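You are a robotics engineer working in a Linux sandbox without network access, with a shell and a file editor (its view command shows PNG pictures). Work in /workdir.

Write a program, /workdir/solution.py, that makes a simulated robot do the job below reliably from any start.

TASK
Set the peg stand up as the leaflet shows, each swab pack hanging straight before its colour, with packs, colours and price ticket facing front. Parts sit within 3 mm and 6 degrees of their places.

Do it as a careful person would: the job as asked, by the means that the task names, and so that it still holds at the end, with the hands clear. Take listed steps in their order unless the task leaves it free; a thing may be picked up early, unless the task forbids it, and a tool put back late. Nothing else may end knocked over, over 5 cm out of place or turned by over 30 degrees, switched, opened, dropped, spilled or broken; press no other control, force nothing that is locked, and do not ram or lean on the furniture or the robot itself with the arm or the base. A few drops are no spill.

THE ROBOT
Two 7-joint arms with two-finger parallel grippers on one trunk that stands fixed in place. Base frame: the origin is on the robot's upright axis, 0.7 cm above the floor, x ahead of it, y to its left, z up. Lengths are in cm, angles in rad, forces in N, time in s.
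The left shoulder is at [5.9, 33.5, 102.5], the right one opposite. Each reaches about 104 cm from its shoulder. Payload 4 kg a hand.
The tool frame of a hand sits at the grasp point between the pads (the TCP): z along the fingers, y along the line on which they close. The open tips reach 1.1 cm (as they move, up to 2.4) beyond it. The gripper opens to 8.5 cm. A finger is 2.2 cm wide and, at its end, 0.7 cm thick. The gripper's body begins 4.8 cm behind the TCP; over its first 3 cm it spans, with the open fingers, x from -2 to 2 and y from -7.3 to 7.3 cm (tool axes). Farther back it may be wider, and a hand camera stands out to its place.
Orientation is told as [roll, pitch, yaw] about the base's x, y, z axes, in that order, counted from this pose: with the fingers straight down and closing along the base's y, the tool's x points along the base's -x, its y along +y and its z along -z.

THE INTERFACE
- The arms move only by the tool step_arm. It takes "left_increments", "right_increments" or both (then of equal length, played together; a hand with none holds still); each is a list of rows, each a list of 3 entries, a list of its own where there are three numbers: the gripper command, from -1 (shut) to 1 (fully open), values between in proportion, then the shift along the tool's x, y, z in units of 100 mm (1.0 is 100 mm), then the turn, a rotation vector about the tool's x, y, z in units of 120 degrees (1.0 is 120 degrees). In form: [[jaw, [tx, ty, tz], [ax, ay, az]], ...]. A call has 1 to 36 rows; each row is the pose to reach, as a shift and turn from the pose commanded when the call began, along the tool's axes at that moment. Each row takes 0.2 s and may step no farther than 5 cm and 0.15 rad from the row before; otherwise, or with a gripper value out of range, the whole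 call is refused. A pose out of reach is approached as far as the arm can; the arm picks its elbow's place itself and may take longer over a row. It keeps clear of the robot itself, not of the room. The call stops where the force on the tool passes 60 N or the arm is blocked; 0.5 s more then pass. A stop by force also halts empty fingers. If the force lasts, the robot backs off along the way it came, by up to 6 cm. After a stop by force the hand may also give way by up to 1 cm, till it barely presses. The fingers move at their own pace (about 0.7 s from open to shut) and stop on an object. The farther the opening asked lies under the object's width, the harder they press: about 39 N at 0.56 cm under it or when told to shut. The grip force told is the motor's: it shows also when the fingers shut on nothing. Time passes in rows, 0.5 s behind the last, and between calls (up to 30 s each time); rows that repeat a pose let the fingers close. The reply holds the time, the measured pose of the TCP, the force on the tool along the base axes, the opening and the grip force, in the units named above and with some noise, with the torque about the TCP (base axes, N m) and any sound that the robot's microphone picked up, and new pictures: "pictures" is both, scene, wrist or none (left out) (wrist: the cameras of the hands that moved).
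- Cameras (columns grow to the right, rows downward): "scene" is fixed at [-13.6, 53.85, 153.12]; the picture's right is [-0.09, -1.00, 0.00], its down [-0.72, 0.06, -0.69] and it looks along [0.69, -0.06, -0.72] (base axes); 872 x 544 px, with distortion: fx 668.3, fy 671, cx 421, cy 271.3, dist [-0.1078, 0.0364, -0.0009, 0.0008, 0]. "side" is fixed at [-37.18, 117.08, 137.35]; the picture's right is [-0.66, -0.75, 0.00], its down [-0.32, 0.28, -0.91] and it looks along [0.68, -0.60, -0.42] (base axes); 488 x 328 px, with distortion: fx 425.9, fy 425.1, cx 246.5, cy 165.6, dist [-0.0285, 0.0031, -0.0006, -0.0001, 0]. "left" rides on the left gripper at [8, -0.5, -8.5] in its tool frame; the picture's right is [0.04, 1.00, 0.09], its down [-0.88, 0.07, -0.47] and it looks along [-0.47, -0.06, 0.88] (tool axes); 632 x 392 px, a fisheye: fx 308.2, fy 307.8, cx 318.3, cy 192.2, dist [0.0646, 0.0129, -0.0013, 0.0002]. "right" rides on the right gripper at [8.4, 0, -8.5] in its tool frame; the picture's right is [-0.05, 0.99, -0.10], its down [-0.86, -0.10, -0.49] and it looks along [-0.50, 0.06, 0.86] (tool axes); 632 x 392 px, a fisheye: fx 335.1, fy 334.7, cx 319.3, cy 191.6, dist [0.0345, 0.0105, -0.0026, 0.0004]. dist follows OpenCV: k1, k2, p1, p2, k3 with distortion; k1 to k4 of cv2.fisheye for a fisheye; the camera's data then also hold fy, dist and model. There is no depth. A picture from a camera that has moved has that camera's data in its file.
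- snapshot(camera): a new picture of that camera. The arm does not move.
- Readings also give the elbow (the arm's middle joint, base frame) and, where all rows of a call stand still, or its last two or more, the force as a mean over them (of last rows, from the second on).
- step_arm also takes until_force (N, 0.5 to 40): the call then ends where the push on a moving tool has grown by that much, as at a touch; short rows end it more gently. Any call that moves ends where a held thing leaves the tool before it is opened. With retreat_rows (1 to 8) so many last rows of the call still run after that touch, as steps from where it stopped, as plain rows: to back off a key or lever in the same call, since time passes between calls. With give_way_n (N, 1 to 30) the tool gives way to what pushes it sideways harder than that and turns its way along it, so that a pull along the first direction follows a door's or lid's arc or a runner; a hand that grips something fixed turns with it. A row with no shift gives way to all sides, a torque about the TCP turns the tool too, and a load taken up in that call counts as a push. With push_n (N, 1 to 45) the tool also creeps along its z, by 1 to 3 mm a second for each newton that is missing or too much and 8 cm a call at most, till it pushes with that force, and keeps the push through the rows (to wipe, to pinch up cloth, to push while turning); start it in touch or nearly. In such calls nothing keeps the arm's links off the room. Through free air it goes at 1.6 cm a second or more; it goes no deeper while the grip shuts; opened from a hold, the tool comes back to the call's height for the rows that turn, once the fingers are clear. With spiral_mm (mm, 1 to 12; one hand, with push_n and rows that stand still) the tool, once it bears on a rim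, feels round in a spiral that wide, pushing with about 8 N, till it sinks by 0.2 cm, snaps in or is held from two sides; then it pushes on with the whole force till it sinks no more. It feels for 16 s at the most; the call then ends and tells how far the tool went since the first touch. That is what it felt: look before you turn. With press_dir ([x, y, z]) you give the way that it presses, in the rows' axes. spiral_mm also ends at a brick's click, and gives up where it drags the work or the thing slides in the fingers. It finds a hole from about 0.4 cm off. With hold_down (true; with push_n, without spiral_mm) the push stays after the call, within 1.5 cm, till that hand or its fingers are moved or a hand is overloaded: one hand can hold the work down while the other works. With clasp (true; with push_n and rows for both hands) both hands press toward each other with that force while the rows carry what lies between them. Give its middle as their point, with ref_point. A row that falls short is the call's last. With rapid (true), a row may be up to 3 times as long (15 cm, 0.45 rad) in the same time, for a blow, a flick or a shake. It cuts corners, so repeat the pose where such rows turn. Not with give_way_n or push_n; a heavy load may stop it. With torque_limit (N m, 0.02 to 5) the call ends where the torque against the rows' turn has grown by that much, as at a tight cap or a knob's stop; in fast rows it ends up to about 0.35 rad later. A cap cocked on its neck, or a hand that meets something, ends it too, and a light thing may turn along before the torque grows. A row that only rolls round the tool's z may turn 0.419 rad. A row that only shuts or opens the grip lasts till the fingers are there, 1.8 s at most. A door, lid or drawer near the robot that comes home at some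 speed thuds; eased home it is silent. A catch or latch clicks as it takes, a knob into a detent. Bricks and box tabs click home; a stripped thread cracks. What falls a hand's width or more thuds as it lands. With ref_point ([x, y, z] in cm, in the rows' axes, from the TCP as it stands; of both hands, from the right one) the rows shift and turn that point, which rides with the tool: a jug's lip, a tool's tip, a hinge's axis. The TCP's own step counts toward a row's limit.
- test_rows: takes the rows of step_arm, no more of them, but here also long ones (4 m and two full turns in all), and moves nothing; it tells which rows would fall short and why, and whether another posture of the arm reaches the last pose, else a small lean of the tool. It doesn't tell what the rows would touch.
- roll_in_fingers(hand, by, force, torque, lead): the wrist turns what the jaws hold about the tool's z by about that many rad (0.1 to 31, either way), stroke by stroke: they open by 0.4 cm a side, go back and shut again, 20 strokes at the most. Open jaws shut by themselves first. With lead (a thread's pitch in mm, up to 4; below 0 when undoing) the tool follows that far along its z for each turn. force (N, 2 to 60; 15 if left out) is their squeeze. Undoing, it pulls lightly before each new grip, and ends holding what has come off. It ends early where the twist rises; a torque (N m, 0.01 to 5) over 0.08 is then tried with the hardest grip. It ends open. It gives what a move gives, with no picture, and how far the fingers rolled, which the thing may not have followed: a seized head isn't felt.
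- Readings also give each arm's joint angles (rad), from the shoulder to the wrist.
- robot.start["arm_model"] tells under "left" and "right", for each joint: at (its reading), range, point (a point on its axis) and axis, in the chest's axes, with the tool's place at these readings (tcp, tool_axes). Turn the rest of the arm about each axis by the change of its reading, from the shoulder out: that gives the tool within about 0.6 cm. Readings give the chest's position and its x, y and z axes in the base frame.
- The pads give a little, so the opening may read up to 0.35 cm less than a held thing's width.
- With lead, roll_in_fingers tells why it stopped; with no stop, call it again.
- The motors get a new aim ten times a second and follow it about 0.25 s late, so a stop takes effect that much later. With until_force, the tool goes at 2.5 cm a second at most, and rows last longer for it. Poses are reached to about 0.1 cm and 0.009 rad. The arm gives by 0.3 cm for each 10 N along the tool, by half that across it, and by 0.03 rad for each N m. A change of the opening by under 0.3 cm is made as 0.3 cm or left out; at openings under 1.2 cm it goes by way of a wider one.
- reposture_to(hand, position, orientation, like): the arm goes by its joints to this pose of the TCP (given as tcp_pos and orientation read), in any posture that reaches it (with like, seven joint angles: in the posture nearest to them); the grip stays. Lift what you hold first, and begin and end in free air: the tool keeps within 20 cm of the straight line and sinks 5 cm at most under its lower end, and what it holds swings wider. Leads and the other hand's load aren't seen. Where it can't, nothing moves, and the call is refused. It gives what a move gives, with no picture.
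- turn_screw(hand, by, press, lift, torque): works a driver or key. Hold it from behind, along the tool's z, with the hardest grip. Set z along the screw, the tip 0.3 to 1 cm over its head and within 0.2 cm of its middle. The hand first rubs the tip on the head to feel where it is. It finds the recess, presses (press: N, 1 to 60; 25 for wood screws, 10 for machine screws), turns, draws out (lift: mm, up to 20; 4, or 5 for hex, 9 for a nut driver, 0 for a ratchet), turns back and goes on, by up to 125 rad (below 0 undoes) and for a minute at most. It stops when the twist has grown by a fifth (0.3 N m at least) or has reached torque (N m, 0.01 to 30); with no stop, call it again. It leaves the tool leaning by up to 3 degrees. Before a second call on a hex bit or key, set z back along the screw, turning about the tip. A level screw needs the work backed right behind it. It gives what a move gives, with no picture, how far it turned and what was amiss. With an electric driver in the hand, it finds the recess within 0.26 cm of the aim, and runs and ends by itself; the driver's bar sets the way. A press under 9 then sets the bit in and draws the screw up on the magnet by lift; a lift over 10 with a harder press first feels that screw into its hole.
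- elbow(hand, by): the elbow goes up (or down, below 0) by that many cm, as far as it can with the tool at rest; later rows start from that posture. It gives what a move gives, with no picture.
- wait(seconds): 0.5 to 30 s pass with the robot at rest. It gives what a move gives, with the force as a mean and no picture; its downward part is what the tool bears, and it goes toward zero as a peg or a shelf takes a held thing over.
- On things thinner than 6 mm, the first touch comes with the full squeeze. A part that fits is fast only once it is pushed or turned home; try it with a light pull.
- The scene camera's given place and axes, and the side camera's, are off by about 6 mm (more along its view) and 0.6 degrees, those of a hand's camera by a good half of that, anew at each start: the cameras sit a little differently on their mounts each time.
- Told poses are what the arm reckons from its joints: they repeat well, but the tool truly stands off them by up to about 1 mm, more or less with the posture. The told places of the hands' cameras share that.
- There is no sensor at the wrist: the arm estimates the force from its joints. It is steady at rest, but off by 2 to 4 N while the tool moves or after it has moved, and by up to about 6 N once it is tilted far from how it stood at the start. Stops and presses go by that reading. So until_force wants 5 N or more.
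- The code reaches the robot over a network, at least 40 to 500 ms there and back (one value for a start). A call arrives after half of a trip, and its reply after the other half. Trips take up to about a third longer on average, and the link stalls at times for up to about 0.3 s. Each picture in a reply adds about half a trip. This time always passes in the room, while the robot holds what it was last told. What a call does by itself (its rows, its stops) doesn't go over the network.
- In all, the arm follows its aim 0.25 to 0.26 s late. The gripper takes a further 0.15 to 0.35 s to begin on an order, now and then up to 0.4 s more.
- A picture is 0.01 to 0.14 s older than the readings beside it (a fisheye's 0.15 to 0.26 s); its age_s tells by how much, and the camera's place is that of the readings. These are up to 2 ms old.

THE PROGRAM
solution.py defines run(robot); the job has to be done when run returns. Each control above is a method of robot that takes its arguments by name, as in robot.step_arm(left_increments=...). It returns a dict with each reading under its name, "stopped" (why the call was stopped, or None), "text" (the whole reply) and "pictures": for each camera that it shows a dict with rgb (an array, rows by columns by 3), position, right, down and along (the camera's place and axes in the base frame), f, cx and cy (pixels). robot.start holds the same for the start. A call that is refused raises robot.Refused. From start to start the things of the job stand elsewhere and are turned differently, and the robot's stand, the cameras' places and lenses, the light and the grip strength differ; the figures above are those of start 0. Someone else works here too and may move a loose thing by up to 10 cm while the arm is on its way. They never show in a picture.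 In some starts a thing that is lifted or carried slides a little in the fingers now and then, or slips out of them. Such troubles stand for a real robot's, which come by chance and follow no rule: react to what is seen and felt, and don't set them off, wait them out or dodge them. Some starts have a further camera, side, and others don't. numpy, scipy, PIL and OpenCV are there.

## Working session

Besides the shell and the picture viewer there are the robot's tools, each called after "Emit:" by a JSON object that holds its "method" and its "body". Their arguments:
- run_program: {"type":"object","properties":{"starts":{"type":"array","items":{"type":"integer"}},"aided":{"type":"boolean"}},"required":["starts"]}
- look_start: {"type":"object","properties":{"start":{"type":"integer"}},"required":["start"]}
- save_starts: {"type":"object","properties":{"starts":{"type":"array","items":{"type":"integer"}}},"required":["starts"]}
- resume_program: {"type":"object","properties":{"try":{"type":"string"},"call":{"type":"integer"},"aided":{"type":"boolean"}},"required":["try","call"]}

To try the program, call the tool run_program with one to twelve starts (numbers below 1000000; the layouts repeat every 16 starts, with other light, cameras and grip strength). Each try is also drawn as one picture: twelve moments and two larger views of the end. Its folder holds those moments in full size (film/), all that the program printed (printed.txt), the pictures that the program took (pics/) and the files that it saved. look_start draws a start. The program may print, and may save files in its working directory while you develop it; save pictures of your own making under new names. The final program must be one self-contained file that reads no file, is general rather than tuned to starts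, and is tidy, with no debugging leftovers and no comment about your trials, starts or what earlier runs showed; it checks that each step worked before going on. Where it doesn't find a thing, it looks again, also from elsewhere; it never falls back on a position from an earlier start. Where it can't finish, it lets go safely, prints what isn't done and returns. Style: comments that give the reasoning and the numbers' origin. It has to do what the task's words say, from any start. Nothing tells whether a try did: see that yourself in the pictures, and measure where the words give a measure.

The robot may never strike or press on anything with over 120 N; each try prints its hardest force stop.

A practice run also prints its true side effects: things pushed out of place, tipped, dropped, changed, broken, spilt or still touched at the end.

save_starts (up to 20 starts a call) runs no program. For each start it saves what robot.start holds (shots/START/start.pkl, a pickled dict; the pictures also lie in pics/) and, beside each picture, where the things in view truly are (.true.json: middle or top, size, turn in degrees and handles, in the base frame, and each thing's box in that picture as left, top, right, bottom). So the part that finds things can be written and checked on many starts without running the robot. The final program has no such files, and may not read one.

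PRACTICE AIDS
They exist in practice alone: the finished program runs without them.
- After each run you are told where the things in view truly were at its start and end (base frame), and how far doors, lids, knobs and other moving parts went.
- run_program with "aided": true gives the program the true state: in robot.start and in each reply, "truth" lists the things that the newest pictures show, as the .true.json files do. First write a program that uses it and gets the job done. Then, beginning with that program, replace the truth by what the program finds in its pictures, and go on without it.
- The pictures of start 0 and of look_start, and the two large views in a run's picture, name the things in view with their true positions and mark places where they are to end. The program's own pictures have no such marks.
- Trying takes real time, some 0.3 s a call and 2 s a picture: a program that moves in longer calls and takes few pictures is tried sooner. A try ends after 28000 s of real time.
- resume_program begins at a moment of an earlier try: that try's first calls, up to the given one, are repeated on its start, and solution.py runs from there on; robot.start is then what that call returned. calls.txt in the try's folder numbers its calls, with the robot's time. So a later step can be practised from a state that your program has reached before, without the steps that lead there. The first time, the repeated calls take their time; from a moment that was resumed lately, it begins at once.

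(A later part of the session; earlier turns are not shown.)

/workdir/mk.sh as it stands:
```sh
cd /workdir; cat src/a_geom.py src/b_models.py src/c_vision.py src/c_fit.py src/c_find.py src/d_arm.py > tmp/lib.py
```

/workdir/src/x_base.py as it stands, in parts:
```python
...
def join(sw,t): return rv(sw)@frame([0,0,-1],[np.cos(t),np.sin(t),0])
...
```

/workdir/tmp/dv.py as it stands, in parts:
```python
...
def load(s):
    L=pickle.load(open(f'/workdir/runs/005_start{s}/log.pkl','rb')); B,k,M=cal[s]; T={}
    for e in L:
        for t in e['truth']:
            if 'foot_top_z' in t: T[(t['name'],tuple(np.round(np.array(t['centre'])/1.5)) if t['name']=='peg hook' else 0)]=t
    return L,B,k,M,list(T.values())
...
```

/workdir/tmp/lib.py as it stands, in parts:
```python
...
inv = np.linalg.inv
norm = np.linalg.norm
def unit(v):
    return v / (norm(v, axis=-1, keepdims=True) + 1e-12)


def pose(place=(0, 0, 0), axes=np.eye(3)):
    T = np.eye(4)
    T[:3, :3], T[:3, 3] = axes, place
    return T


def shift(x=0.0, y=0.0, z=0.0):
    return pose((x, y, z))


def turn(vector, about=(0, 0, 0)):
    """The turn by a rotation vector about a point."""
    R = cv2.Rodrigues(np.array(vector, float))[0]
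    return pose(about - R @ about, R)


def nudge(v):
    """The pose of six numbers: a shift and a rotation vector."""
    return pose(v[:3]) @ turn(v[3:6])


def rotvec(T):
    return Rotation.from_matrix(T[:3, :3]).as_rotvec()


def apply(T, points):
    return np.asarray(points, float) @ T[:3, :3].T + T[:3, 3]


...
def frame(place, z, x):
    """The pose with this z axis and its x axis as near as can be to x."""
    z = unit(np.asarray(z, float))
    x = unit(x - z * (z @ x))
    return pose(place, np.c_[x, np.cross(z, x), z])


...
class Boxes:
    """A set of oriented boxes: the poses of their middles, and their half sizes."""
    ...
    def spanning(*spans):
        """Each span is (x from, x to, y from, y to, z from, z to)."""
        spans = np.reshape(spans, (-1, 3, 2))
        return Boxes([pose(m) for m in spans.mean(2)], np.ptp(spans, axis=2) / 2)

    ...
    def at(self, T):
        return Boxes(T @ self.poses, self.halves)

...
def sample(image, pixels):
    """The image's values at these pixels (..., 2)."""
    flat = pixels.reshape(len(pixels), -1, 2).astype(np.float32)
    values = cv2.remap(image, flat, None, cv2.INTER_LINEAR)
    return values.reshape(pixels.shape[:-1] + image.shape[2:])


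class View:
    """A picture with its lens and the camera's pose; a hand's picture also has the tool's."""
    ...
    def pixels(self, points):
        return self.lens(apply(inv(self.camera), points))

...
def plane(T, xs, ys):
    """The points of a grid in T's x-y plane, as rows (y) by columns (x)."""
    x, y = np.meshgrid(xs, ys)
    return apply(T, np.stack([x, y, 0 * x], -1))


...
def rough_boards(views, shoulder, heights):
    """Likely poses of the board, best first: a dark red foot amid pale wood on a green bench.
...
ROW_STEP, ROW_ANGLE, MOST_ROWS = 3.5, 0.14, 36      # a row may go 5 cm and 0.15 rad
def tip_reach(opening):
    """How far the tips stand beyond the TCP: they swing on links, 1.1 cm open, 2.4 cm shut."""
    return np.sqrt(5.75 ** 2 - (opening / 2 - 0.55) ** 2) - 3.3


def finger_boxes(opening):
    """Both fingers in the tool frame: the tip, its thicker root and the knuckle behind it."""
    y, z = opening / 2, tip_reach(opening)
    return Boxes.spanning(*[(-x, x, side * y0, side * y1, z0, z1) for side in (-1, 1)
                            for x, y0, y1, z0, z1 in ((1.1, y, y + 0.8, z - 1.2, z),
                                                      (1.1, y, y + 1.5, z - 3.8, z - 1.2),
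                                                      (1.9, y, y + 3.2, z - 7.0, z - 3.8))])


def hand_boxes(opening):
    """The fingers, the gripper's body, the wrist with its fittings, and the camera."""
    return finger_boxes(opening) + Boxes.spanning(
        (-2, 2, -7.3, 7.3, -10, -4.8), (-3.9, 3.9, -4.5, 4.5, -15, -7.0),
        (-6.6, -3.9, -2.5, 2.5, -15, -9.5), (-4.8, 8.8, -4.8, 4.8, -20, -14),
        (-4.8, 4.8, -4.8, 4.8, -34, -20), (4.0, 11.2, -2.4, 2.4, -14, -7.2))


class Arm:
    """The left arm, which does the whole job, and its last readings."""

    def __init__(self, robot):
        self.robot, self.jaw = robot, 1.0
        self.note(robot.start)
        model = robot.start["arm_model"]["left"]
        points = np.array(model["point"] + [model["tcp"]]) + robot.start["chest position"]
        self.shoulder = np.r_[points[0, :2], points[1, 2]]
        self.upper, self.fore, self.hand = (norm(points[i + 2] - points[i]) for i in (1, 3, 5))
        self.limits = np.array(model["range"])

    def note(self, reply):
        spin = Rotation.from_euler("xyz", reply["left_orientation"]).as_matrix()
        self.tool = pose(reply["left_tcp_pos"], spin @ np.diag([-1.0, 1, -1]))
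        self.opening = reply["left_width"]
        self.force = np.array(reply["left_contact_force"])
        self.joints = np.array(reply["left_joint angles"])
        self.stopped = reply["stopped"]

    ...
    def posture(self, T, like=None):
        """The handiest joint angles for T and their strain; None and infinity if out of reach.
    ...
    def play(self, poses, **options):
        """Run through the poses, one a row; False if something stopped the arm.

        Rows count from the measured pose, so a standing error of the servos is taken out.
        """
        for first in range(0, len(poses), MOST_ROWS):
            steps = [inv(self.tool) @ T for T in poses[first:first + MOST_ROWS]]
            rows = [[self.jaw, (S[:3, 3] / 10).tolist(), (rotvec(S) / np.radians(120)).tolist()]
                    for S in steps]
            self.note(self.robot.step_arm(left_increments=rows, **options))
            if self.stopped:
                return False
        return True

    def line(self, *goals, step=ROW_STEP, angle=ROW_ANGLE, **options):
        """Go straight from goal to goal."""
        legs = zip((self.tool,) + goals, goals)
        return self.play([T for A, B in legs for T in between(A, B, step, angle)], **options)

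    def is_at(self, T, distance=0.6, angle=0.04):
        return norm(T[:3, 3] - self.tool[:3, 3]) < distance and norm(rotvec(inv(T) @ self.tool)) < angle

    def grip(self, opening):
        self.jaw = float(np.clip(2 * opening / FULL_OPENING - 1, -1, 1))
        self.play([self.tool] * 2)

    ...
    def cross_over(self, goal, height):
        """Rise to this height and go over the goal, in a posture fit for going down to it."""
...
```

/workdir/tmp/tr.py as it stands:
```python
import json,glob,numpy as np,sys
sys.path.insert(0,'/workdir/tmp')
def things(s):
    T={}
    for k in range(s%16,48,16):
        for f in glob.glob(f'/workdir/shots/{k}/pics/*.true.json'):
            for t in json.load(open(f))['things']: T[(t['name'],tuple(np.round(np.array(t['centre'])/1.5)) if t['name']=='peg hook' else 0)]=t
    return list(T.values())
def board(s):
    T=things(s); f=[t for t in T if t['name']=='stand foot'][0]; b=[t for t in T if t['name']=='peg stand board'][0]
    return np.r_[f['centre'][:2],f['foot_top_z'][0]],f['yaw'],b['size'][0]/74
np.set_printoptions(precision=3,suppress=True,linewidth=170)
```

View /workdir/tmp/a.jpg

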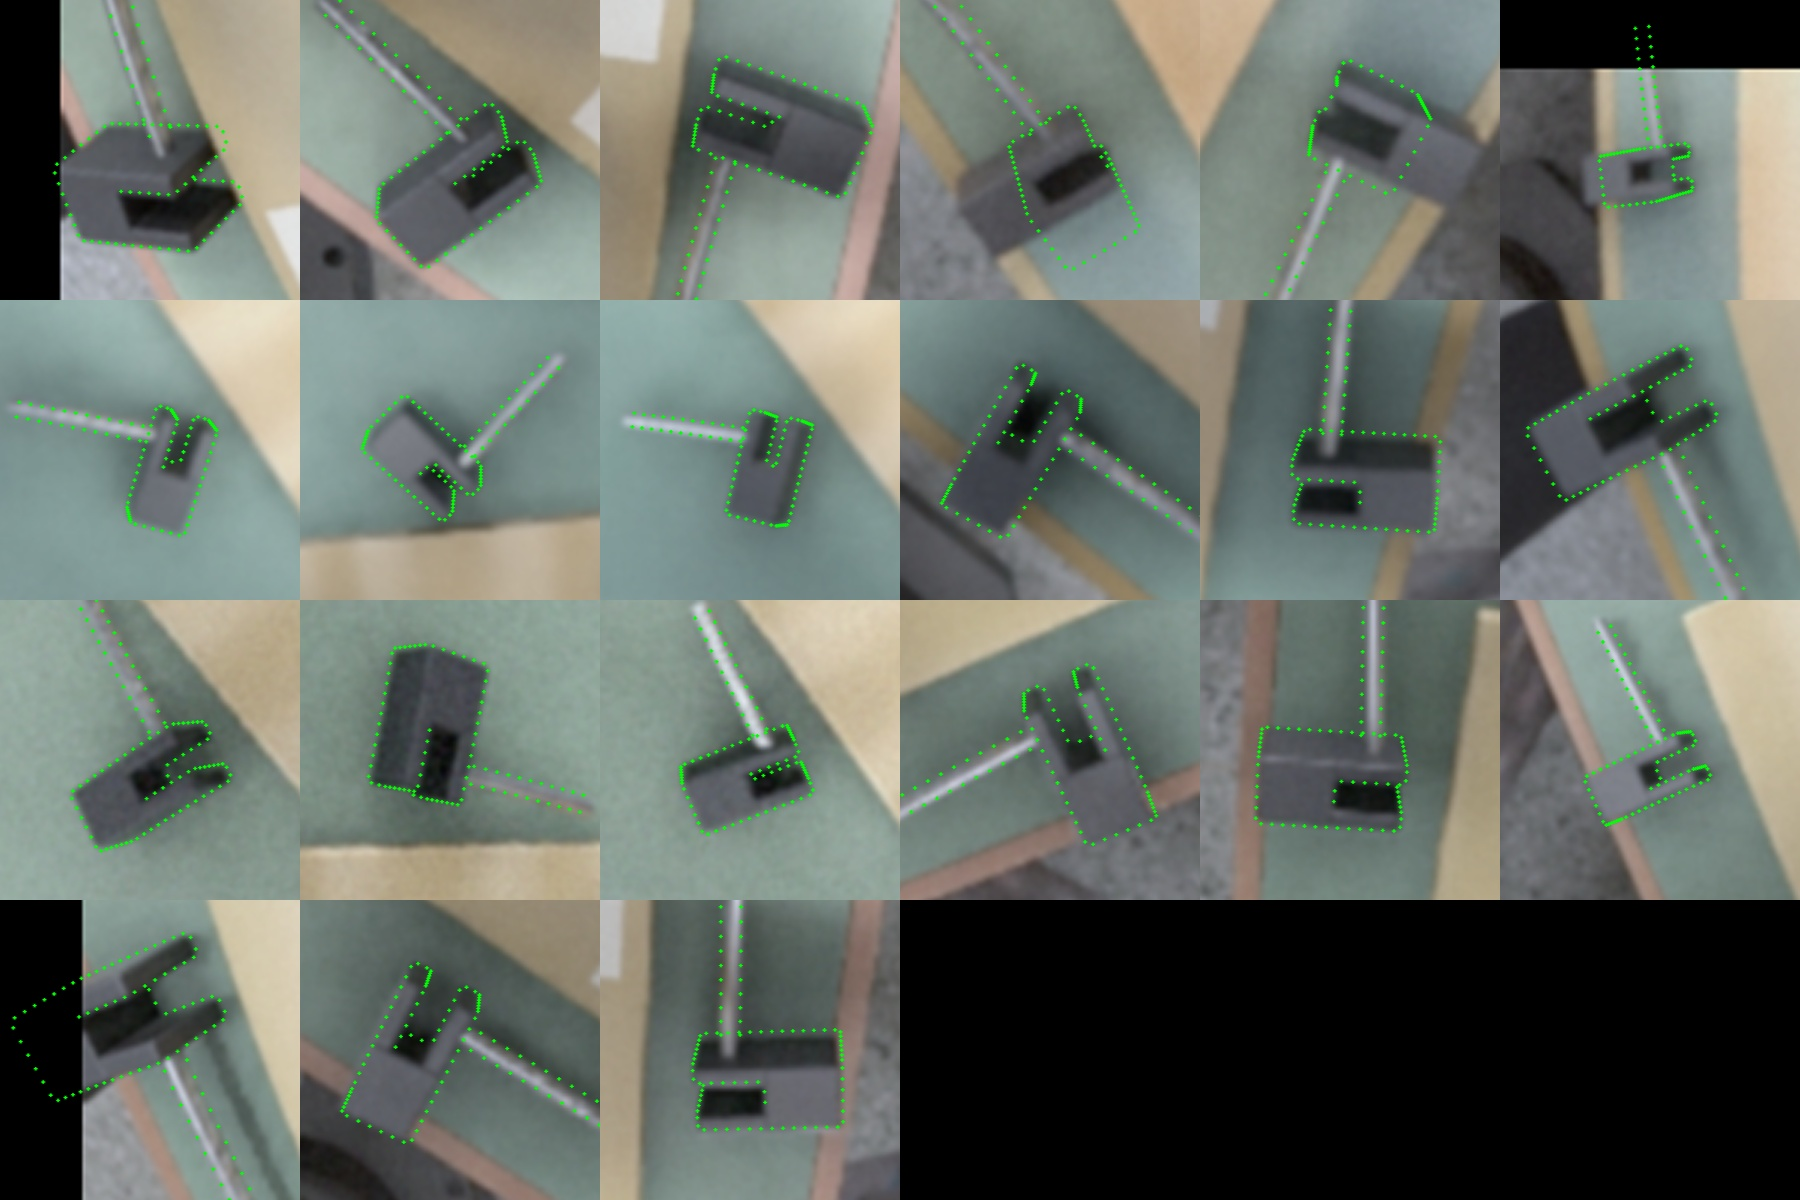

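```bash
cd /workdir && cat > src/x3.py <<'E'
import pickle
np.set_printoptions(precision=3,suppress=True,linewidth=200)
def run(robot):
    a=Arm(robot); log=[]; out=open('dbg.txt','w')
    sc=View(robot.start['pictures']['scene']); c=sc.camera[:3,3]
    B=rough_boards([View(p) for p in robot.start['pictures'].values()],a.shoulder,np.arange(66,82,2.))[0]
    print(a.limits.T,file=out)
    try:
        # fine positioning
        T=B@frame((3,3.5,22),-Z,X); print(a.cross_over(T,B[2,3]+27),file=out)
        def err(T): return np.r_[(inv(T)@a.tool)[:3,3],rotvec(inv(T)@a.tool),apply(inv(T)@a.tool,[6,0,18]),a.force]
        for i in range(5): a.line(T,T); print('settle',err(T),file=out)
        for d in (.05,.1,.15,.1,.05,0,-.05):
            G=T@shift(y=d); a.line(G,G); print('y',d,err(G),file=out)
        for i in range(3):
            for d in (1,0):
                G=T@shift(z=d); a.line(G,G,step=.15); print('z',d,err(G),file=out)
                a.line(G,G); print('  again',err(G),file=out)
        r=robot.step_arm(left_increments=[[1,[0,0,0],[0,0,0]]]); print(r['text'],file=out); print({k:v for k,v in r.items() if k not in('text','truth')},file=out)
        p=np.array([32,52,104.]); d=unit(c-p-np.array([8,0,8])); z=unit(-Z-d*(d@-Z))
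        for tag,x in (('side',np.cross(d,z)),('back',-d)):
            T=frame(p,z,x); ok=a.cross_over(T,104); a.line(T,T); print(tag,ok,err(T),a.joints,file=out)
            for w in (.3,2.5,4.4,8.5):
                a.grip(w); a.line(T,T); log.append(dict(tag=tag,pic=robot.snapshot(camera='scene')['pictures']['scene'],tool=a.tool,w=a.opening))
    finally: pickle.dump(log,open('log.pkl','wb')); out.close()
E
sh mk.sh; cat tmp/lib.py src/x3.py > solution.py
```

```text
(no output)
```

Emit:
{"method": "run_program", "body": {"starts": [4], "aided": true}}

```text
start 4: the program ran to its end; ended at 84 s after 54 calls; force stops 0; side effects: none; picture: runs/006_start4/film.png
truly, at the start (base frame, cm): back panel middle [42.0, 76.1, 83.0], turned 131.0 degrees; peg hook middle [25.6, 78.2, 75.4], turned 159.0 degrees; blue swab pack middle [57.6, 31.3, 79.1], turned -48.0 degrees; peg hook middle [25.5, 60.7, 75.4], turned 1.0 degrees; green swab pack middle [70.8, 27.6, 79.1], turned -49.0 degrees; peg hook middle [36.4, 57.1, 75.4], turned -66.0 degrees; orange swab pack middle [68.9, 41.2, 79.1], turned -49.0 degrees; price ticket middle [36.4, 71.2, 75.5], turned 131.0 degrees; stand foot middle [51.3, 51.1, 74.8], turned -49.0 degrees; peg stand board middle [51.3, 51.1, 74.4], turned -49.0 degrees
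truly, at the end (base frame, cm): back panel middle [42.0, 76.1, 83.0], turned 131.0 degrees; peg hook middle [25.6, 78.2, 75.4], turned 159.0 degrees; blue swab pack middle [57.6, 31.3, 79.1], turned -48.0 degrees; peg hook middle [25.5, 60.7, 75.4], turned 1.0 degrees; green swab pack middle [70.8, 27.6, 79.1], turned -49.0 degrees; peg hook middle [36.4, 57.1, 75.4], turned -66.0 degrees; orange swab pack middle [68.9, 41.2, 79.1], turned -49.0 degrees; price ticket middle [36.4, 71.2, 75.5], turned 131.0 degrees; stand foot middle [51.3, 51.1, 74.8], turned -49.0 degrees; peg stand board middle [51.3, 51.1, 74.4], turned -49.0 degrees
```

```bash
cd /workdir && cat runs/006_start4/dbg.txt | cut -c1-700; cat > tmp/t9.py <<'E'
from dv import *
L=pickle.load(open('runs/006_start4/log.pkl','rb')); ims=[]
for e in L:
    if e['tag']=='side' and e['w']>1: continue
    v=View(e['pic']); k=18; ax=X if e['tag']=='side' else Y; w=14 if e['tag']=='side' else 9
    P=plane(e['tool']@pose((0,0,0),np.c_[ax,Z,np.cross(ax,Z)]),np.arange(-w*k,w*k)/k,np.arange(-26*k,4*k)/k)
    im=np.ascontiguousarray((255*(sample(v.rgb,v.pixels(P))/255)**.55).astype(np.uint8)[:,:,::-1])
    for g in range(-w,w): 
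        for h in range(-26,4):
            if g%2==0 and h%2==0: cv2.circle(im,((g+w)*k,(h+26)*k),3 if g==0 and h%10==0 else 1,(0,0,255) if g==0 or h%10==0 else (0,255,0),-1)
    ims.append(im)
cv2.imwrite('tmp/a.jpg',np.hstack(ims))
E
python tmp/t9.py
```

```text
[[-3.054 -2.199 -3.054  0.035 -3.054 -2.042 -3.054]
 [ 3.054  2.199  3.054  2.531  3.054  2.042  3.054]]
True
settle [ 0.064  0.046  0.05   0.002 -0.003 -0.002  6.01  -0.003 18.068 -0.2   -1.7    0.   ]
settle [-0.019 -0.056  0.    -0.005  0.003 -0.001  6.035  0.027 17.982  0.8   -1.     0.1  ]
settle [ 0.028  0.041 -0.03   0.003 -0.002  0.009  5.992  0.039 17.982  0.7   -0.8    0.8  ]
settle [ 0.007  0.035  0.02   0.002 -0.002 -0.     5.971 -0.002 18.032  0.9   -0.4    1.2  ]
settle [ 0.003 -0.036 -0.03  -0.005  0.003 -0.     6.057  0.053 17.952  1.    -0.6   -0.2  ]
y 0.05 [-0.032  0.058  0.01   0.003  0.004 -0.     6.04   0.003 17.986  0.6   -1.1    0.3  ]
y 0.1 [-0.01   0.014  0.05   0.002  0.004 -0.     6.061 -0.023 18.026  0.7   -1.1    0.2  ]
y 0.15 [ 0.065 -0.09  -0.02  -0.003 -0.003 -0.     6.011 -0.037 17.998 -0.1   -2.     1.2  ]
y 0.1 [-0.051  0.044 -0.02  -0.001 -0.003 -0.     5.895  0.061 17.998  0.1   -2.    -0.1  ]
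y 0.05 [ 0.008  0.013 -0.01   0.003  0.003 -0.     6.062 -0.042 17.972  0.3   -2.2   -0.1  ]
y 0 [-0.045 -0.012  0.04  -0.004 -0.003 -0.     5.901  0.059 18.058  1.2   -2.4    0.   ]
y -0.05 [ 0.001 -0.028  0.     0.002  0.003 -0.     6.055 -0.065 17.982  0.6   -1.8   -0.1  ]
z 1 [ 0.008  0.063  0.02   0.002  0.003 -0.     6.062  0.026 18.002  0.5   -1.5    0.1  ]
  again [ 0.045 -0.038 -0.05  -0.002 -0.003 -0.     5.991 -0.003 17.968  0.7   -0.7   -0.3  ]
z 0 [-0.016  0.015  0.01  -0.002 -0.003 -0.     5.93   0.05  18.028  1.6   -0.9   -0.2  ]
  again [-0.029  0.03   0.02   0.002  0.004 -0.     6.043 -0.007 17.996  1.5   -0.8   -0.1  ]
z 1 [-0.018 -0.028  0.05  -0.003 -0.003 -0.     5.928  0.025 18.068  0.6    0.2    0.6  ]
  again [-0.002 -0.    -0.09   0.002  0.003 -0.     6.052 -0.037 17.892  0.6   -1.4    1.2  ]
z 0 [ 0.033 -0.009  0.05  -0.002 -0.003 -0.     5.979  0.026 18.068 -0.3   -1.6    0.8  ]
  again [ 0.04  -0.002 -0.06   0.003  0.003 -0.     6.094 -0.057 17.922 -1.    -0.3    1.   ]
z 1 [ 0.019  0.006  0.08  -0.002 -0.003 -0.     5.965  0.041 18.098  0.    -1.7    1.1  ]
  again [ 0.068 -0.018 -0.06  -0.002 -0.003 -0.     6.014  0.017 17.958  0.2   -1.2    0.9  ]
z 0 [-0.086  0.033 -0.02   0.004  0.003 -0.     5.968 -0.04  17.962  0.7   -1.5   -0.7  ]
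  again [ 0.017 -0.037  0.01   0.004  0.003 -0.     6.071 -0.11  17.992  0.8   -1.6   -0.4  ]
time_s: 46.1
left_tcp_pos: [56.96, 51.95, 96.01]
left_orientation: [-0.004, 0.003, 2.304]
left_contact_force: [0.8, -1.6, -0.3]
left_mean force: [0.82, -1.52, -0.34]
left_wrist_torque: [0.17, 0.15, -0.19]
left_width: 8.53
left_gripper_force: 0.1
left_joint angles: [-0.569, 0.653, -0.389, 1.262, 0.241, 1.267, 1.019]
left_elbow: [27.1, 47.2, 136.0]
right_tcp_pos: [37.6, 1.24, 100.2]
right_orientation: [0.002, 0.0, -0.002]
right_contact_force: [0.3, -0.3, 0.2]
right_mean force: [0.25, -0.38, 0.07]
right_wrist_torque: [0.01, 0.09, -0.07]
right_width: 8.53
right_gripper_force: 0.2
right_joint angles: [0.805, 0.41, -0.026, 1.484, 0.01, 1.248, 2.309]
right_elbow: [17.99, -21.31, 141.1]
left joints allow a turn about the tool's z of: [2.443, -4.887]
chest position: [0.01, 0.0, 102.49]
chest axes: [[1.0, 0.0, 0.0], [0.0, 1.0, 0.0], [0.0, 0.0, 1.0]]
{'stopped': None, 'time_s': 46.1, 'left_tcp_pos': [56.96, 51.95, 96.01], 'left_orientation': [-0.004, 0.003, 2.304], 'left_contact_force': [0.8, -1.6, -0.3], 'left_mean force': [0.82, -1.52, -0.34], 'left_wrist_torque': [0.17, 0.15, -0.19], 'left_width': 8.53, 'left_gripper_force': 0.1, 'left_joint angles': [-0.569, 0.653, -0.389, 1.262, 0.241, 1.267, 1.019], 'left_elbow': [27.1, 47.2, 136.0], 'right_tcp_pos': [37.6, 1.24, 100.2], 'right_orientation': [0.002, 0.0, -0.002], 'right_contact_force': [0.3, -0.3, 0.2], 'right_mean force': [0.25, -0.38, 0.07], 'right_wrist_torque': [0.01, 0.09, -0.07], 'right_width': 8.53, 'right_gripper_force': 0.2, 'right_joint angles': [0.805, 0.41, -0.026, 1.48
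side True [ 0.01  -0.015  0.026 -0.003  0.001 -0.002  6.029  0.029 18.019  2.1   -1.7    2.6  ] [-0.785  0.422 -0.552  1.539  0.367  1.73   1.847]
back True [-0.033  0.005  0.064 -0.    -0.001 -0.     5.947  0.007 18.07  -0.4    0.1    1.8  ] [-0.569  0.374 -0.223  1.552  0.286  1.686  0.398]
```

View /workdir/tmp/a.jpg

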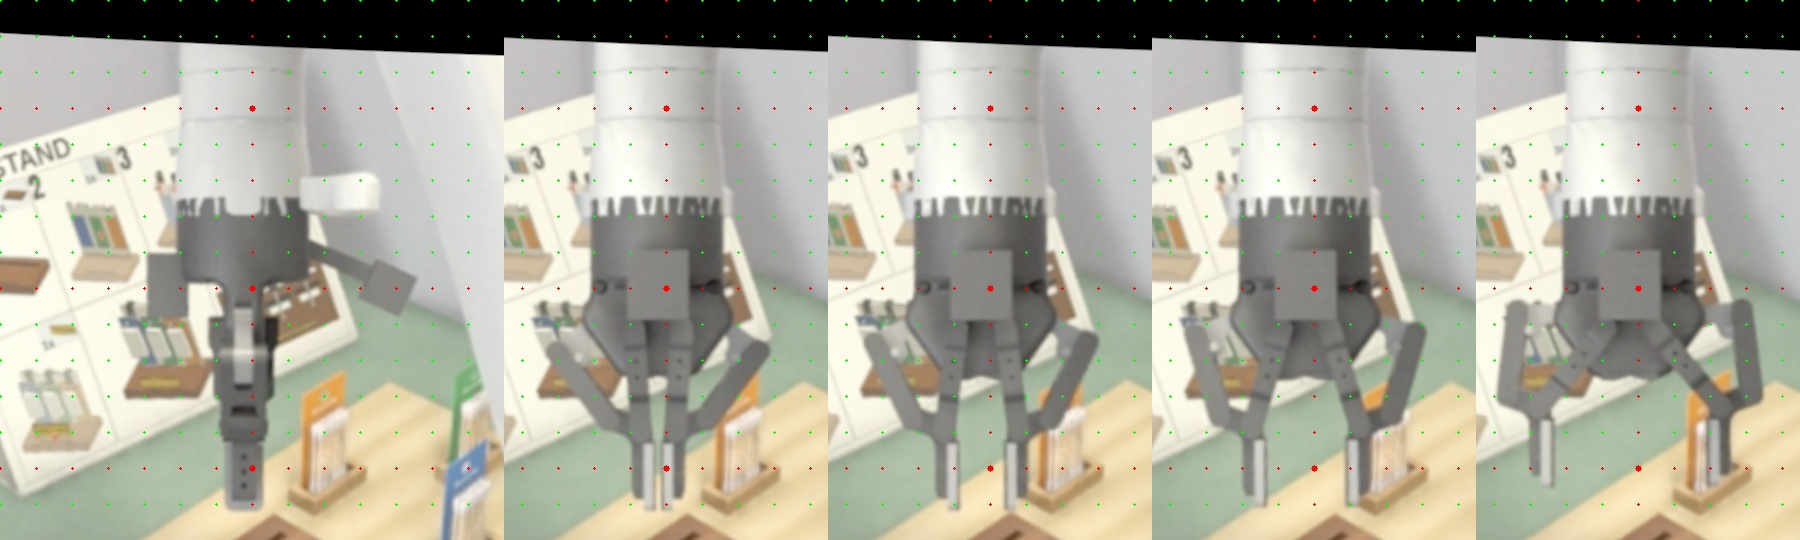

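```bash
cd /workdir && python - <<'E'
s=open('src/d_arm.py').read()
a=s.index("def finger_boxes"); b=s.index("class Arm")
s=s[:a]+'''def finger_boxes(opening):
    """Both fingers in the tool frame, as pictures show them: tip, root and the link behind it."""
    y, z = opening / 2, tip_reach(opening)
    joint, knuckle = np.array([0, y + 1.3, z - 4.3]), np.array([0, 5.5 + 0.23 * y, z - 9.9])
    finger = (Boxes.spanning((-1.1, 1.1, y, y + 0.75, z - 0.7, z),
                             (-1.1, 1.1, y, y + 1.35, z - 4.0, z - 0.7),
                             (-1.4, 1.4, y - 0.3, y + 1.5, z - 6.5, z - 4.0))
              + Boxes(frame((joint + knuckle) / 2, joint - knuckle, X),
                      (1.5, 0.85, norm(joint - knuckle) / 2 + 0.3)))
    return finger + finger.at(turn(np.pi * Z))


def hand_boxes(opening):
    """The fingers, the palm, the wrist, the plug and the housing on its sides, and the camera."""
    return finger_boxes(opening) + Boxes.spanning(
        (-2, 2, -4.3, 4.3, -10.3, -4.8), (-3.8, 3.8, -3.8, 3.8, -34, -10.3),
        (-5.4, -3, -1.7, 1.7, -12, -8.4), (3, 7.7, -4.6, 4.6, -16.5, -14.1),
        (5.5, 10.5, -2, 2, -12.3, -7.8))


'''+s[b:]
s=s.replace('''            steps = [inv(self.tool) @ T for T in poses[first:first + MOST_ROWS]]
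''','''            goals = poses[first:first + MOST_ROWS]
            steps = [inv(self.aim) @ T for T in goals]
''').replace('''            if self.stopped:
                return False
        return True
''','''            if self.stopped:
                return False
            if self.is_at(goals[-1]):
                error = inv(goals[-1]) @ self.tool
                self.aim = goals[-1] @ nudge(self.gain * np.r_[error[:3, 3], rotvec(error)])
        return True
''').replace('''        self.opening = reply["left_width"]''','''        self.aim = self.tool
        self.opening = reply["left_width"]''').replace("self.robot, self.jaw = robot, 1.0","self.robot, self.jaw, self.gain = robot, 1.0, 0.25").replace("self.play([self.tool] * 2)","self.play([self.aim] * 2)").replace("legs = zip((self.tool,) + goals, goals)","legs = zip((self.aim,) + goals, goals)")
open('src/d_arm.py','w').write(s)
E
cat > src/x3.py <<'E'
np.set_printoptions(precision=3,suppress=True,linewidth=200)
def run(robot):
    a=Arm(robot); out=open('dbg.txt','w')
    B=rough_boards([View(p) for p in robot.start['pictures'].values()],a.shoulder,np.arange(66,82,2.))[0]
    T=B@frame((3,3.5,22),-Z,X); a.cross_over(T,B[2,3]+27)
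    def err(T): return np.r_[(inv(T)@a.tool)[:3,3],rotvec(inv(T)@a.tool),apply(inv(T)@a.tool,[6,0,18])-[6,0,18],a.force]
    for g in (0,.25):
        a.gain=g; E=[]
        for i in range(6):
            for d in (1,0):
                G=T@shift(z=d); a.line(G,G,step=.25); E.append(err(G))
                if g==0: print('z',d,E[-1],file=out)
        print(g,np.mean(E,0),np.std(E,0),file=out)
    a.gain=0
    for i in range(8): a.play([a.aim]); print('hold',err(G),file=out)
    for i in range(8): G=G@shift(z=.1); a.line(G); print('creep',err(G),file=out)
    for i in range(8): G=G@shift(y=.03); a.line(G); print('y',err(G),file=out)
    out.close()
E
sh mk.sh; cat tmp/lib.py src/x3.py > solution.py
```

```text
(no output)
```

Emit:
{"method": "run_program", "body": {"starts": [4], "aided": true}}

```text
start 4: the program ran to its end; ended at 83 s after 49 calls; force stops 0; side effects: none; picture: runs/007_start4/film.png
truly, at the start (base frame, cm): back panel middle [42.0, 76.1, 83.0], turned 131.0 degrees; peg hook middle [25.6, 78.2, 75.4], turned 159.0 degrees; blue swab pack middle [57.6, 31.3, 79.1], turned -48.0 degrees; peg hook middle [25.5, 60.7, 75.4], turned 1.0 degrees; green swab pack middle [70.8, 27.6, 79.1], turned -49.0 degrees; peg hook middle [36.4, 57.1, 75.4], turned -66.0 degrees; orange swab pack middle [68.9, 41.2, 79.1], turned -49.0 degrees; price ticket middle [36.4, 71.2, 75.5], turned 131.0 degrees; stand foot middle [51.3, 51.1, 74.8], turned -49.0 degrees; peg stand board middle [51.3, 51.1, 74.4], turned -49.0 degrees
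truly, at the end (base frame, cm): back panel middle [42.0, 76.1, 83.0], turned 131.0 degrees; peg hook middle [25.6, 78.2, 75.4], turned 159.0 degrees; blue swab pack middle [57.6, 31.3, 79.1], turned -48.0 degrees; peg hook middle [25.5, 60.7, 75.4], turned 1.0 degrees; green swab pack middle [70.8, 27.6, 79.1], turned -49.0 degrees; peg hook middle [36.4, 57.1, 75.4], turned -66.0 degrees; orange swab pack middle [68.9, 41.2, 79.1], turned -49.0 degrees; price ticket middle [36.4, 71.2, 75.5], turned 131.0 degrees; stand foot middle [51.3, 51.1, 74.8], turned -49.0 degrees; peg stand board middle [51.3, 51.1, 74.4], turned -49.0 degrees; peg stand leaflet middle [91.4, 56.7, 85.9], turned -55.0 degrees
```

```bash
cd /workdir && cat runs/007_start4/dbg.txt | cut -c1-250; cat > tmp/t10.py <<'E'
from dv import *
from tr import board
class R: pass
for s in range(0,16,3):
    r=R(); r.start=pickle.load(open(f'shots/{s}/start.pkl','rb')); a=Arm(r); o,yaw,k=board(s); B=pose(o)@turn(np.radians(yaw)*Z)
    rack=B@shift(-25*k,2*k,0)@turn(np.pi*Z); slot=B@shift(0,-4.8*k,1.3)
    for lean in (45,52,60,70):
      out=[]
      for cam in (1,-1):
        z=apply(turn(np.radians(lean)*Y),-Z); G=frame(np.array([4.6,0,2.6])-2.4*z,z,Z*cam)
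        for T in (rack,slot):
            q,st=a.posture(T@G); out.append('%5.1f %s'%(st,None if q is None else q[[2,4,5,6]].round(1)))
      print(s,lean,' | '.join(out))
E
python tmp/t10.py
```

```text
z 1 [ 0.033 -0.009 -0.01  -0.001  0.    -0.     0.033  0.008 -0.01  -0.2   -0.5    2.6  ]
z 0 [ 0.033  0.005 -0.03   0.     0.    -0.     0.033  0.004 -0.03   0.5   -0.2    1.4  ]
z 1 [ 0.048  0.004  0.01  -0.001  0.    -0.     0.048  0.021  0.01   0.3   -0.3    0.6  ]
z 0 [ 0.048  0.004 -0.09   0.     0.    -0.     0.048  0.003 -0.09   0.    -1.5   -0.1  ]
z 1 [ 0.024 -0.03  -0.05   0.     0.    -0.     0.024 -0.031 -0.05   0.5   -1.2    0.1  ]
z 0 [ 0.033  0.005 -0.05   0.     0.    -0.     0.033  0.004 -0.05   0.8   -0.5   -1.2  ]
z 1 [-0.022  0.022 -0.01  -0.001  0.    -0.    -0.022  0.039 -0.01   1.6   -0.6   -0.5  ]
z 0 [-0.017 -0.014 -0.03   0.     0.    -0.    -0.017 -0.015 -0.03   1.7    0.1   -0.4  ]
z 1 [ 0.01  -0.043 -0.03   0.     0.    -0.     0.01  -0.044 -0.03   3.2   -0.6   -0.2  ]
z 0 [-0.003 -0.014 -0.05   0.     0.    -0.    -0.003 -0.015 -0.05   2.1   -0.4    0.3  ]
z 1 [-0.004 -0.028  0.01  -0.001  0.    -0.    -0.004 -0.011  0.01   2.3   -1.6    1.6  ]
z 0 [ 0.003 -0.036 -0.03   0.     0.    -0.     0.003 -0.037 -0.03   1.9   -2.6    1.5  ]
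0 [ 0.015 -0.011 -0.03  -0.     0.    -0.     0.015 -0.006 -0.03   1.225 -0.825  0.475] [0.023 0.019 0.027 0.    0.    0.    0.023 0.023 0.027 1.011 0.728 1.048]
0.25 [-0.002  0.002  0.001 -0.001  0.    -0.    -0.002  0.012  0.001  0.675 -1.517  1.092] [0.035 0.033 0.038 0.    0.    0.    0.035 0.032 0.038 0.895 0.699 0.497]
hold [-0.002 -0.     0.03   0.     0.    -0.    -0.002 -0.001  0.03   0.1   -1.7    1.2  ]
hold [-0.002 -0.     0.05   0.     0.    -0.    -0.002 -0.001  0.05   0.3   -1.7    1.2  ]
hold [-0.002 -0.     0.04   0.     0.    -0.    -0.002 -0.001  0.04   0.1   -1.7    1.3  ]
hold [-0.002 -0.     0.04   0.     0.    -0.    -0.002 -0.001  0.04   0.2   -1.7    1.3  ]
hold [-0.002 -0.     0.04   0.     0.    -0.    -0.002 -0.001  0.04   0.2   -1.7    1.3  ]
hold [-0.002 -0.     0.04   0.     0.    -0.    -0.002 -0.001  0.04   0.1   -1.7    1.5  ]
hold [-0.002 -0.     0.04   0.     0.    -0.    -0.002 -0.001  0.04   0.2   -1.7    1.4  ]
hold [-0.002 -0.     0.04   0.     0.    -0.    -0.002 -0.001  0.04   0.1   -1.5    1.4  ]
creep [-0.002 -0.    -0.06   0.     0.    -0.    -0.002 -0.001 -0.06   0.1   -1.6    1.3  ]
creep [-0.01  -0.021 -0.02   0.     0.    -0.    -0.01  -0.022 -0.02   1.    -1.8    1.3  ]
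creep [-0.011 -0.035  0.     0.     0.    -0.    -0.011 -0.036  0.     0.8   -2.3    1.7  ]
creep [-0.019 -0.056  0.     0.     0.    -0.    -0.019 -0.057  0.     1.1   -2.5    1.8  ]
creep [-0.018 -0.028  0.     0.     0.    -0.    -0.018 -0.029  0.     0.7   -2.4    1.8  ]
creep [ 0.004 -0.022  0.     0.     0.    -0.     0.004 -0.023  0.     0.6   -2.1    2.3  ]
creep [ 0.004 -0.022  0.03   0.     0.    -0.     0.004 -0.023  0.03   0.5   -1.9    1.5  ]
creep [-0.01  -0.021  0.02   0.     0.    -0.    -0.01  -0.022  0.02   0.8   -2.     2.3  ]
y [-0.003 -0.044  0.02   0.     0.    -0.    -0.003 -0.045  0.02   0.8   -1.8    2.3  ]
y [-0.003 -0.074  0.02   0.     0.    -0.    -0.003 -0.075  0.02   0.8   -2.     2.1  ]
y [ 0.05  -0.029  0.05   0.     0.    -0.     0.05  -0.03   0.05   0.8   -1.8    2.9  ]
y [-0.03   0.03   0.02   0.     0.    -0.    -0.03   0.029  0.02   0.5   -1.3    2.6  ]
y [-0.023 -0.007  0.01   0.     0.    -0.    -0.023 -0.008  0.01   0.5   -1.3    2.7  ]
y [-0.023 -0.037  0.02   0.     0.    -0.    -0.023 -0.038  0.02   0.7   -1.5    2.7  ]
y [ 0.044  0.007  0.03   0.     0.    -0.     0.044  0.006  0.03   0.7   -0.9    2.4  ]
y [ 0.037 -0.03   0.03   0.     0.    -0.     0.037 -0.031  0.03   0.9   -1.     2.5  ]
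0 45   0.4 [-0.3 -0.4  1.1  2.4] |   0.3 [ 0.2  0.3  1.5 -2.6] |   0.2 [-0.2 -0.5  1.1 -0.6] |   0.1 [0.1 0.4 1.6 0.5]
0 52   0.4 [-0.3 -0.5  1.2  2.5] |   0.5 [ 0.3  0.2  1.7 -2.5] |   0.2 [-0.2 -0.6  1.2 -0.6] |   0.3 [0.3 0.2 1.7 0.6]
0 60   0.4 [-0.3 -0.5  1.3  2.5] |   1.4 [ 0.4  0.2  1.8 -2.5] |   0.2 [-0.2 -0.6  1.4 -0.6] |   1.2 [0.4 0.2 1.8 0.7]
0 70   0.4 [-0.3 -0.6  1.5  2.6] |   inf None |   0.3 [-0.2 -0.6  1.5 -0.5] |   inf None
3 45   0.3 [-0.2 -0.5  1.2  2.4] |   0.3 [ 0.2  0.3  1.5 -2.5] |   0.2 [-0.2 -0.5  1.2 -0.7] |   0.1 [0.1 0.4 1.5 0.6]
3 52   0.4 [-0.3 -0.5  1.3  2.4] |   0.4 [ 0.3  0.3  1.6 -2.5] |   0.2 [-0.2 -0.5  1.3 -0.7] |   0.3 [0.3 0.3 1.6 0.7]
3 60   0.4 [-0.3 -0.5  1.4  2.4] |   1.2 [ 0.4  0.3  1.8 -2.4] |   0.2 [-0.2 -0.6  1.5 -0.6] |   1.0 [0.4 0.3 1.8 0.7]
3 70   0.5 [-0.4 -0.5  1.6  2.4] |   3.3 [ 0.7  0.1  2.  -2.3] |   0.3 [-0.4 -0.5  1.6 -0.7] |   3.2 [0.7 0.1 2.  0.9]
6 45   0.3 [-0.2 -0.5  1.3  2.4] |   0.3 [ 0.2  0.3  1.6 -2.4] |   0.2 [-0.2 -0.5  1.3 -0.8] |   0.1 [0.2 0.3 1.6 0.7]
6 52   0.4 [-0.3 -0.5  1.4  2.3] |   0.7 [ 0.4  0.2  1.7 -2.4] |   0.2 [-0.2 -0.6  1.4 -0.7] |   0.5 [0.3 0.3 1.7 0.7]
6 60   0.4 [-0.3 -0.5  1.5  2.4] |   1.7 [ 0.5  0.2  1.9 -2.3] |   0.2 [-0.2 -0.6  1.5 -0.7] |   1.6 [0.5 0.2 1.9 0.8]
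6 70   0.6 [-0.5 -0.4  1.6  2.3] |   inf None |   0.4 [-0.5 -0.4  1.6 -0.8] |   inf None
9 45   0.3 [-0.2 -0.5  1.2  2.5] |   0.3 [ 0.2  0.3  1.4 -2.6] |   0.2 [-0.2 -0.5  1.2 -0.7] |   0.1 [0.1 0.4 1.4 0.5]
9 52   0.4 [-0.2 -0.5  1.3  2.5] |   0.3 [ 0.2  0.4  1.6 -2.6] |   0.2 [-0.2 -0.5  1.3 -0.6] |   0.1 [0.2 0.4 1.6 0.6]
9 60   0.4 [-0.2 -0.5  1.5  2.6] |   0.6 [ 0.4  0.3  1.7 -2.5] |   0.2 [-0.2 -0.5  1.5 -0.6] |   0.4 [0.4 0.3 1.7 0.7]
9 70   0.5 [-0.4 -0.4  1.6  2.5] |   1.5 [ 0.5  0.2  1.8 -2.4] |   0.3 [-0.3 -0.5  1.6 -0.6] |   1.3 [0.5 0.2 1.8 0.7]
12 45   0.4 [-0.3 -0.4  1.1  2.4] |   0.3 [ 0.2  0.3  1.6 -2.5] |   0.2 [-0.2 -0.5  1.1 -0.7] |   0.1 [0.2 0.3 1.6 0.6]
12 52   0.4 [-0.3 -0.5  1.2  2.5] |   0.6 [ 0.3  0.3  1.7 -2.5] |   0.2 [-0.2 -0.6  1.2 -0.6] |   0.4 [0.3 0.3 1.7 0.6]
12 60   0.4 [-0.3 -0.5  1.3  2.5] |   1.5 [ 0.4  0.2  1.8 -2.4] |   0.2 [-0.2 -0.6  1.4 -0.6] |   1.3 [0.4 0.2 1.8 0.7]
12 70   0.5 [-0.3 -0.6  1.5  2.5] |   inf None |   0.3 [-0.2 -0.7  1.5 -0.5] |   inf None
15 45   0.3 [-0.2 -0.4  1.2  2.5] |   0.3 [ 0.3  0.3  1.3 -2.5] |   0.1 [-0.2 -0.4  1.2 -0.6] |   0.1 [0.1 0.4 1.4 0.5]
15 52   0.3 [-0.2 -0.5  1.3  2.6] |   0.3 [ 0.3  0.3  1.4 -2.6] |   0.2 [-0.2 -0.5  1.3 -0.6] |   0.1 [0.1 0.4 1.5 0.5]
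15 60   0.4 [-0.3 -0.4  1.5  2.5] |   0.4 [ 0.3  0.3  1.6 -2.6] |   0.2 [-0.2 -0.5  1.5 -0.6] |   0.2 [0.3 0.3 1.6 0.6]
15 70   0.5 [-0.4 -0.4  1.6  2.5] |   0.9 [ 0.5  0.2  1.7 -2.5] |   0.3 [-0.4 -0.4  1.6 -0.7] |   0.8 [0.5 0.2 1.7 0.7]
```

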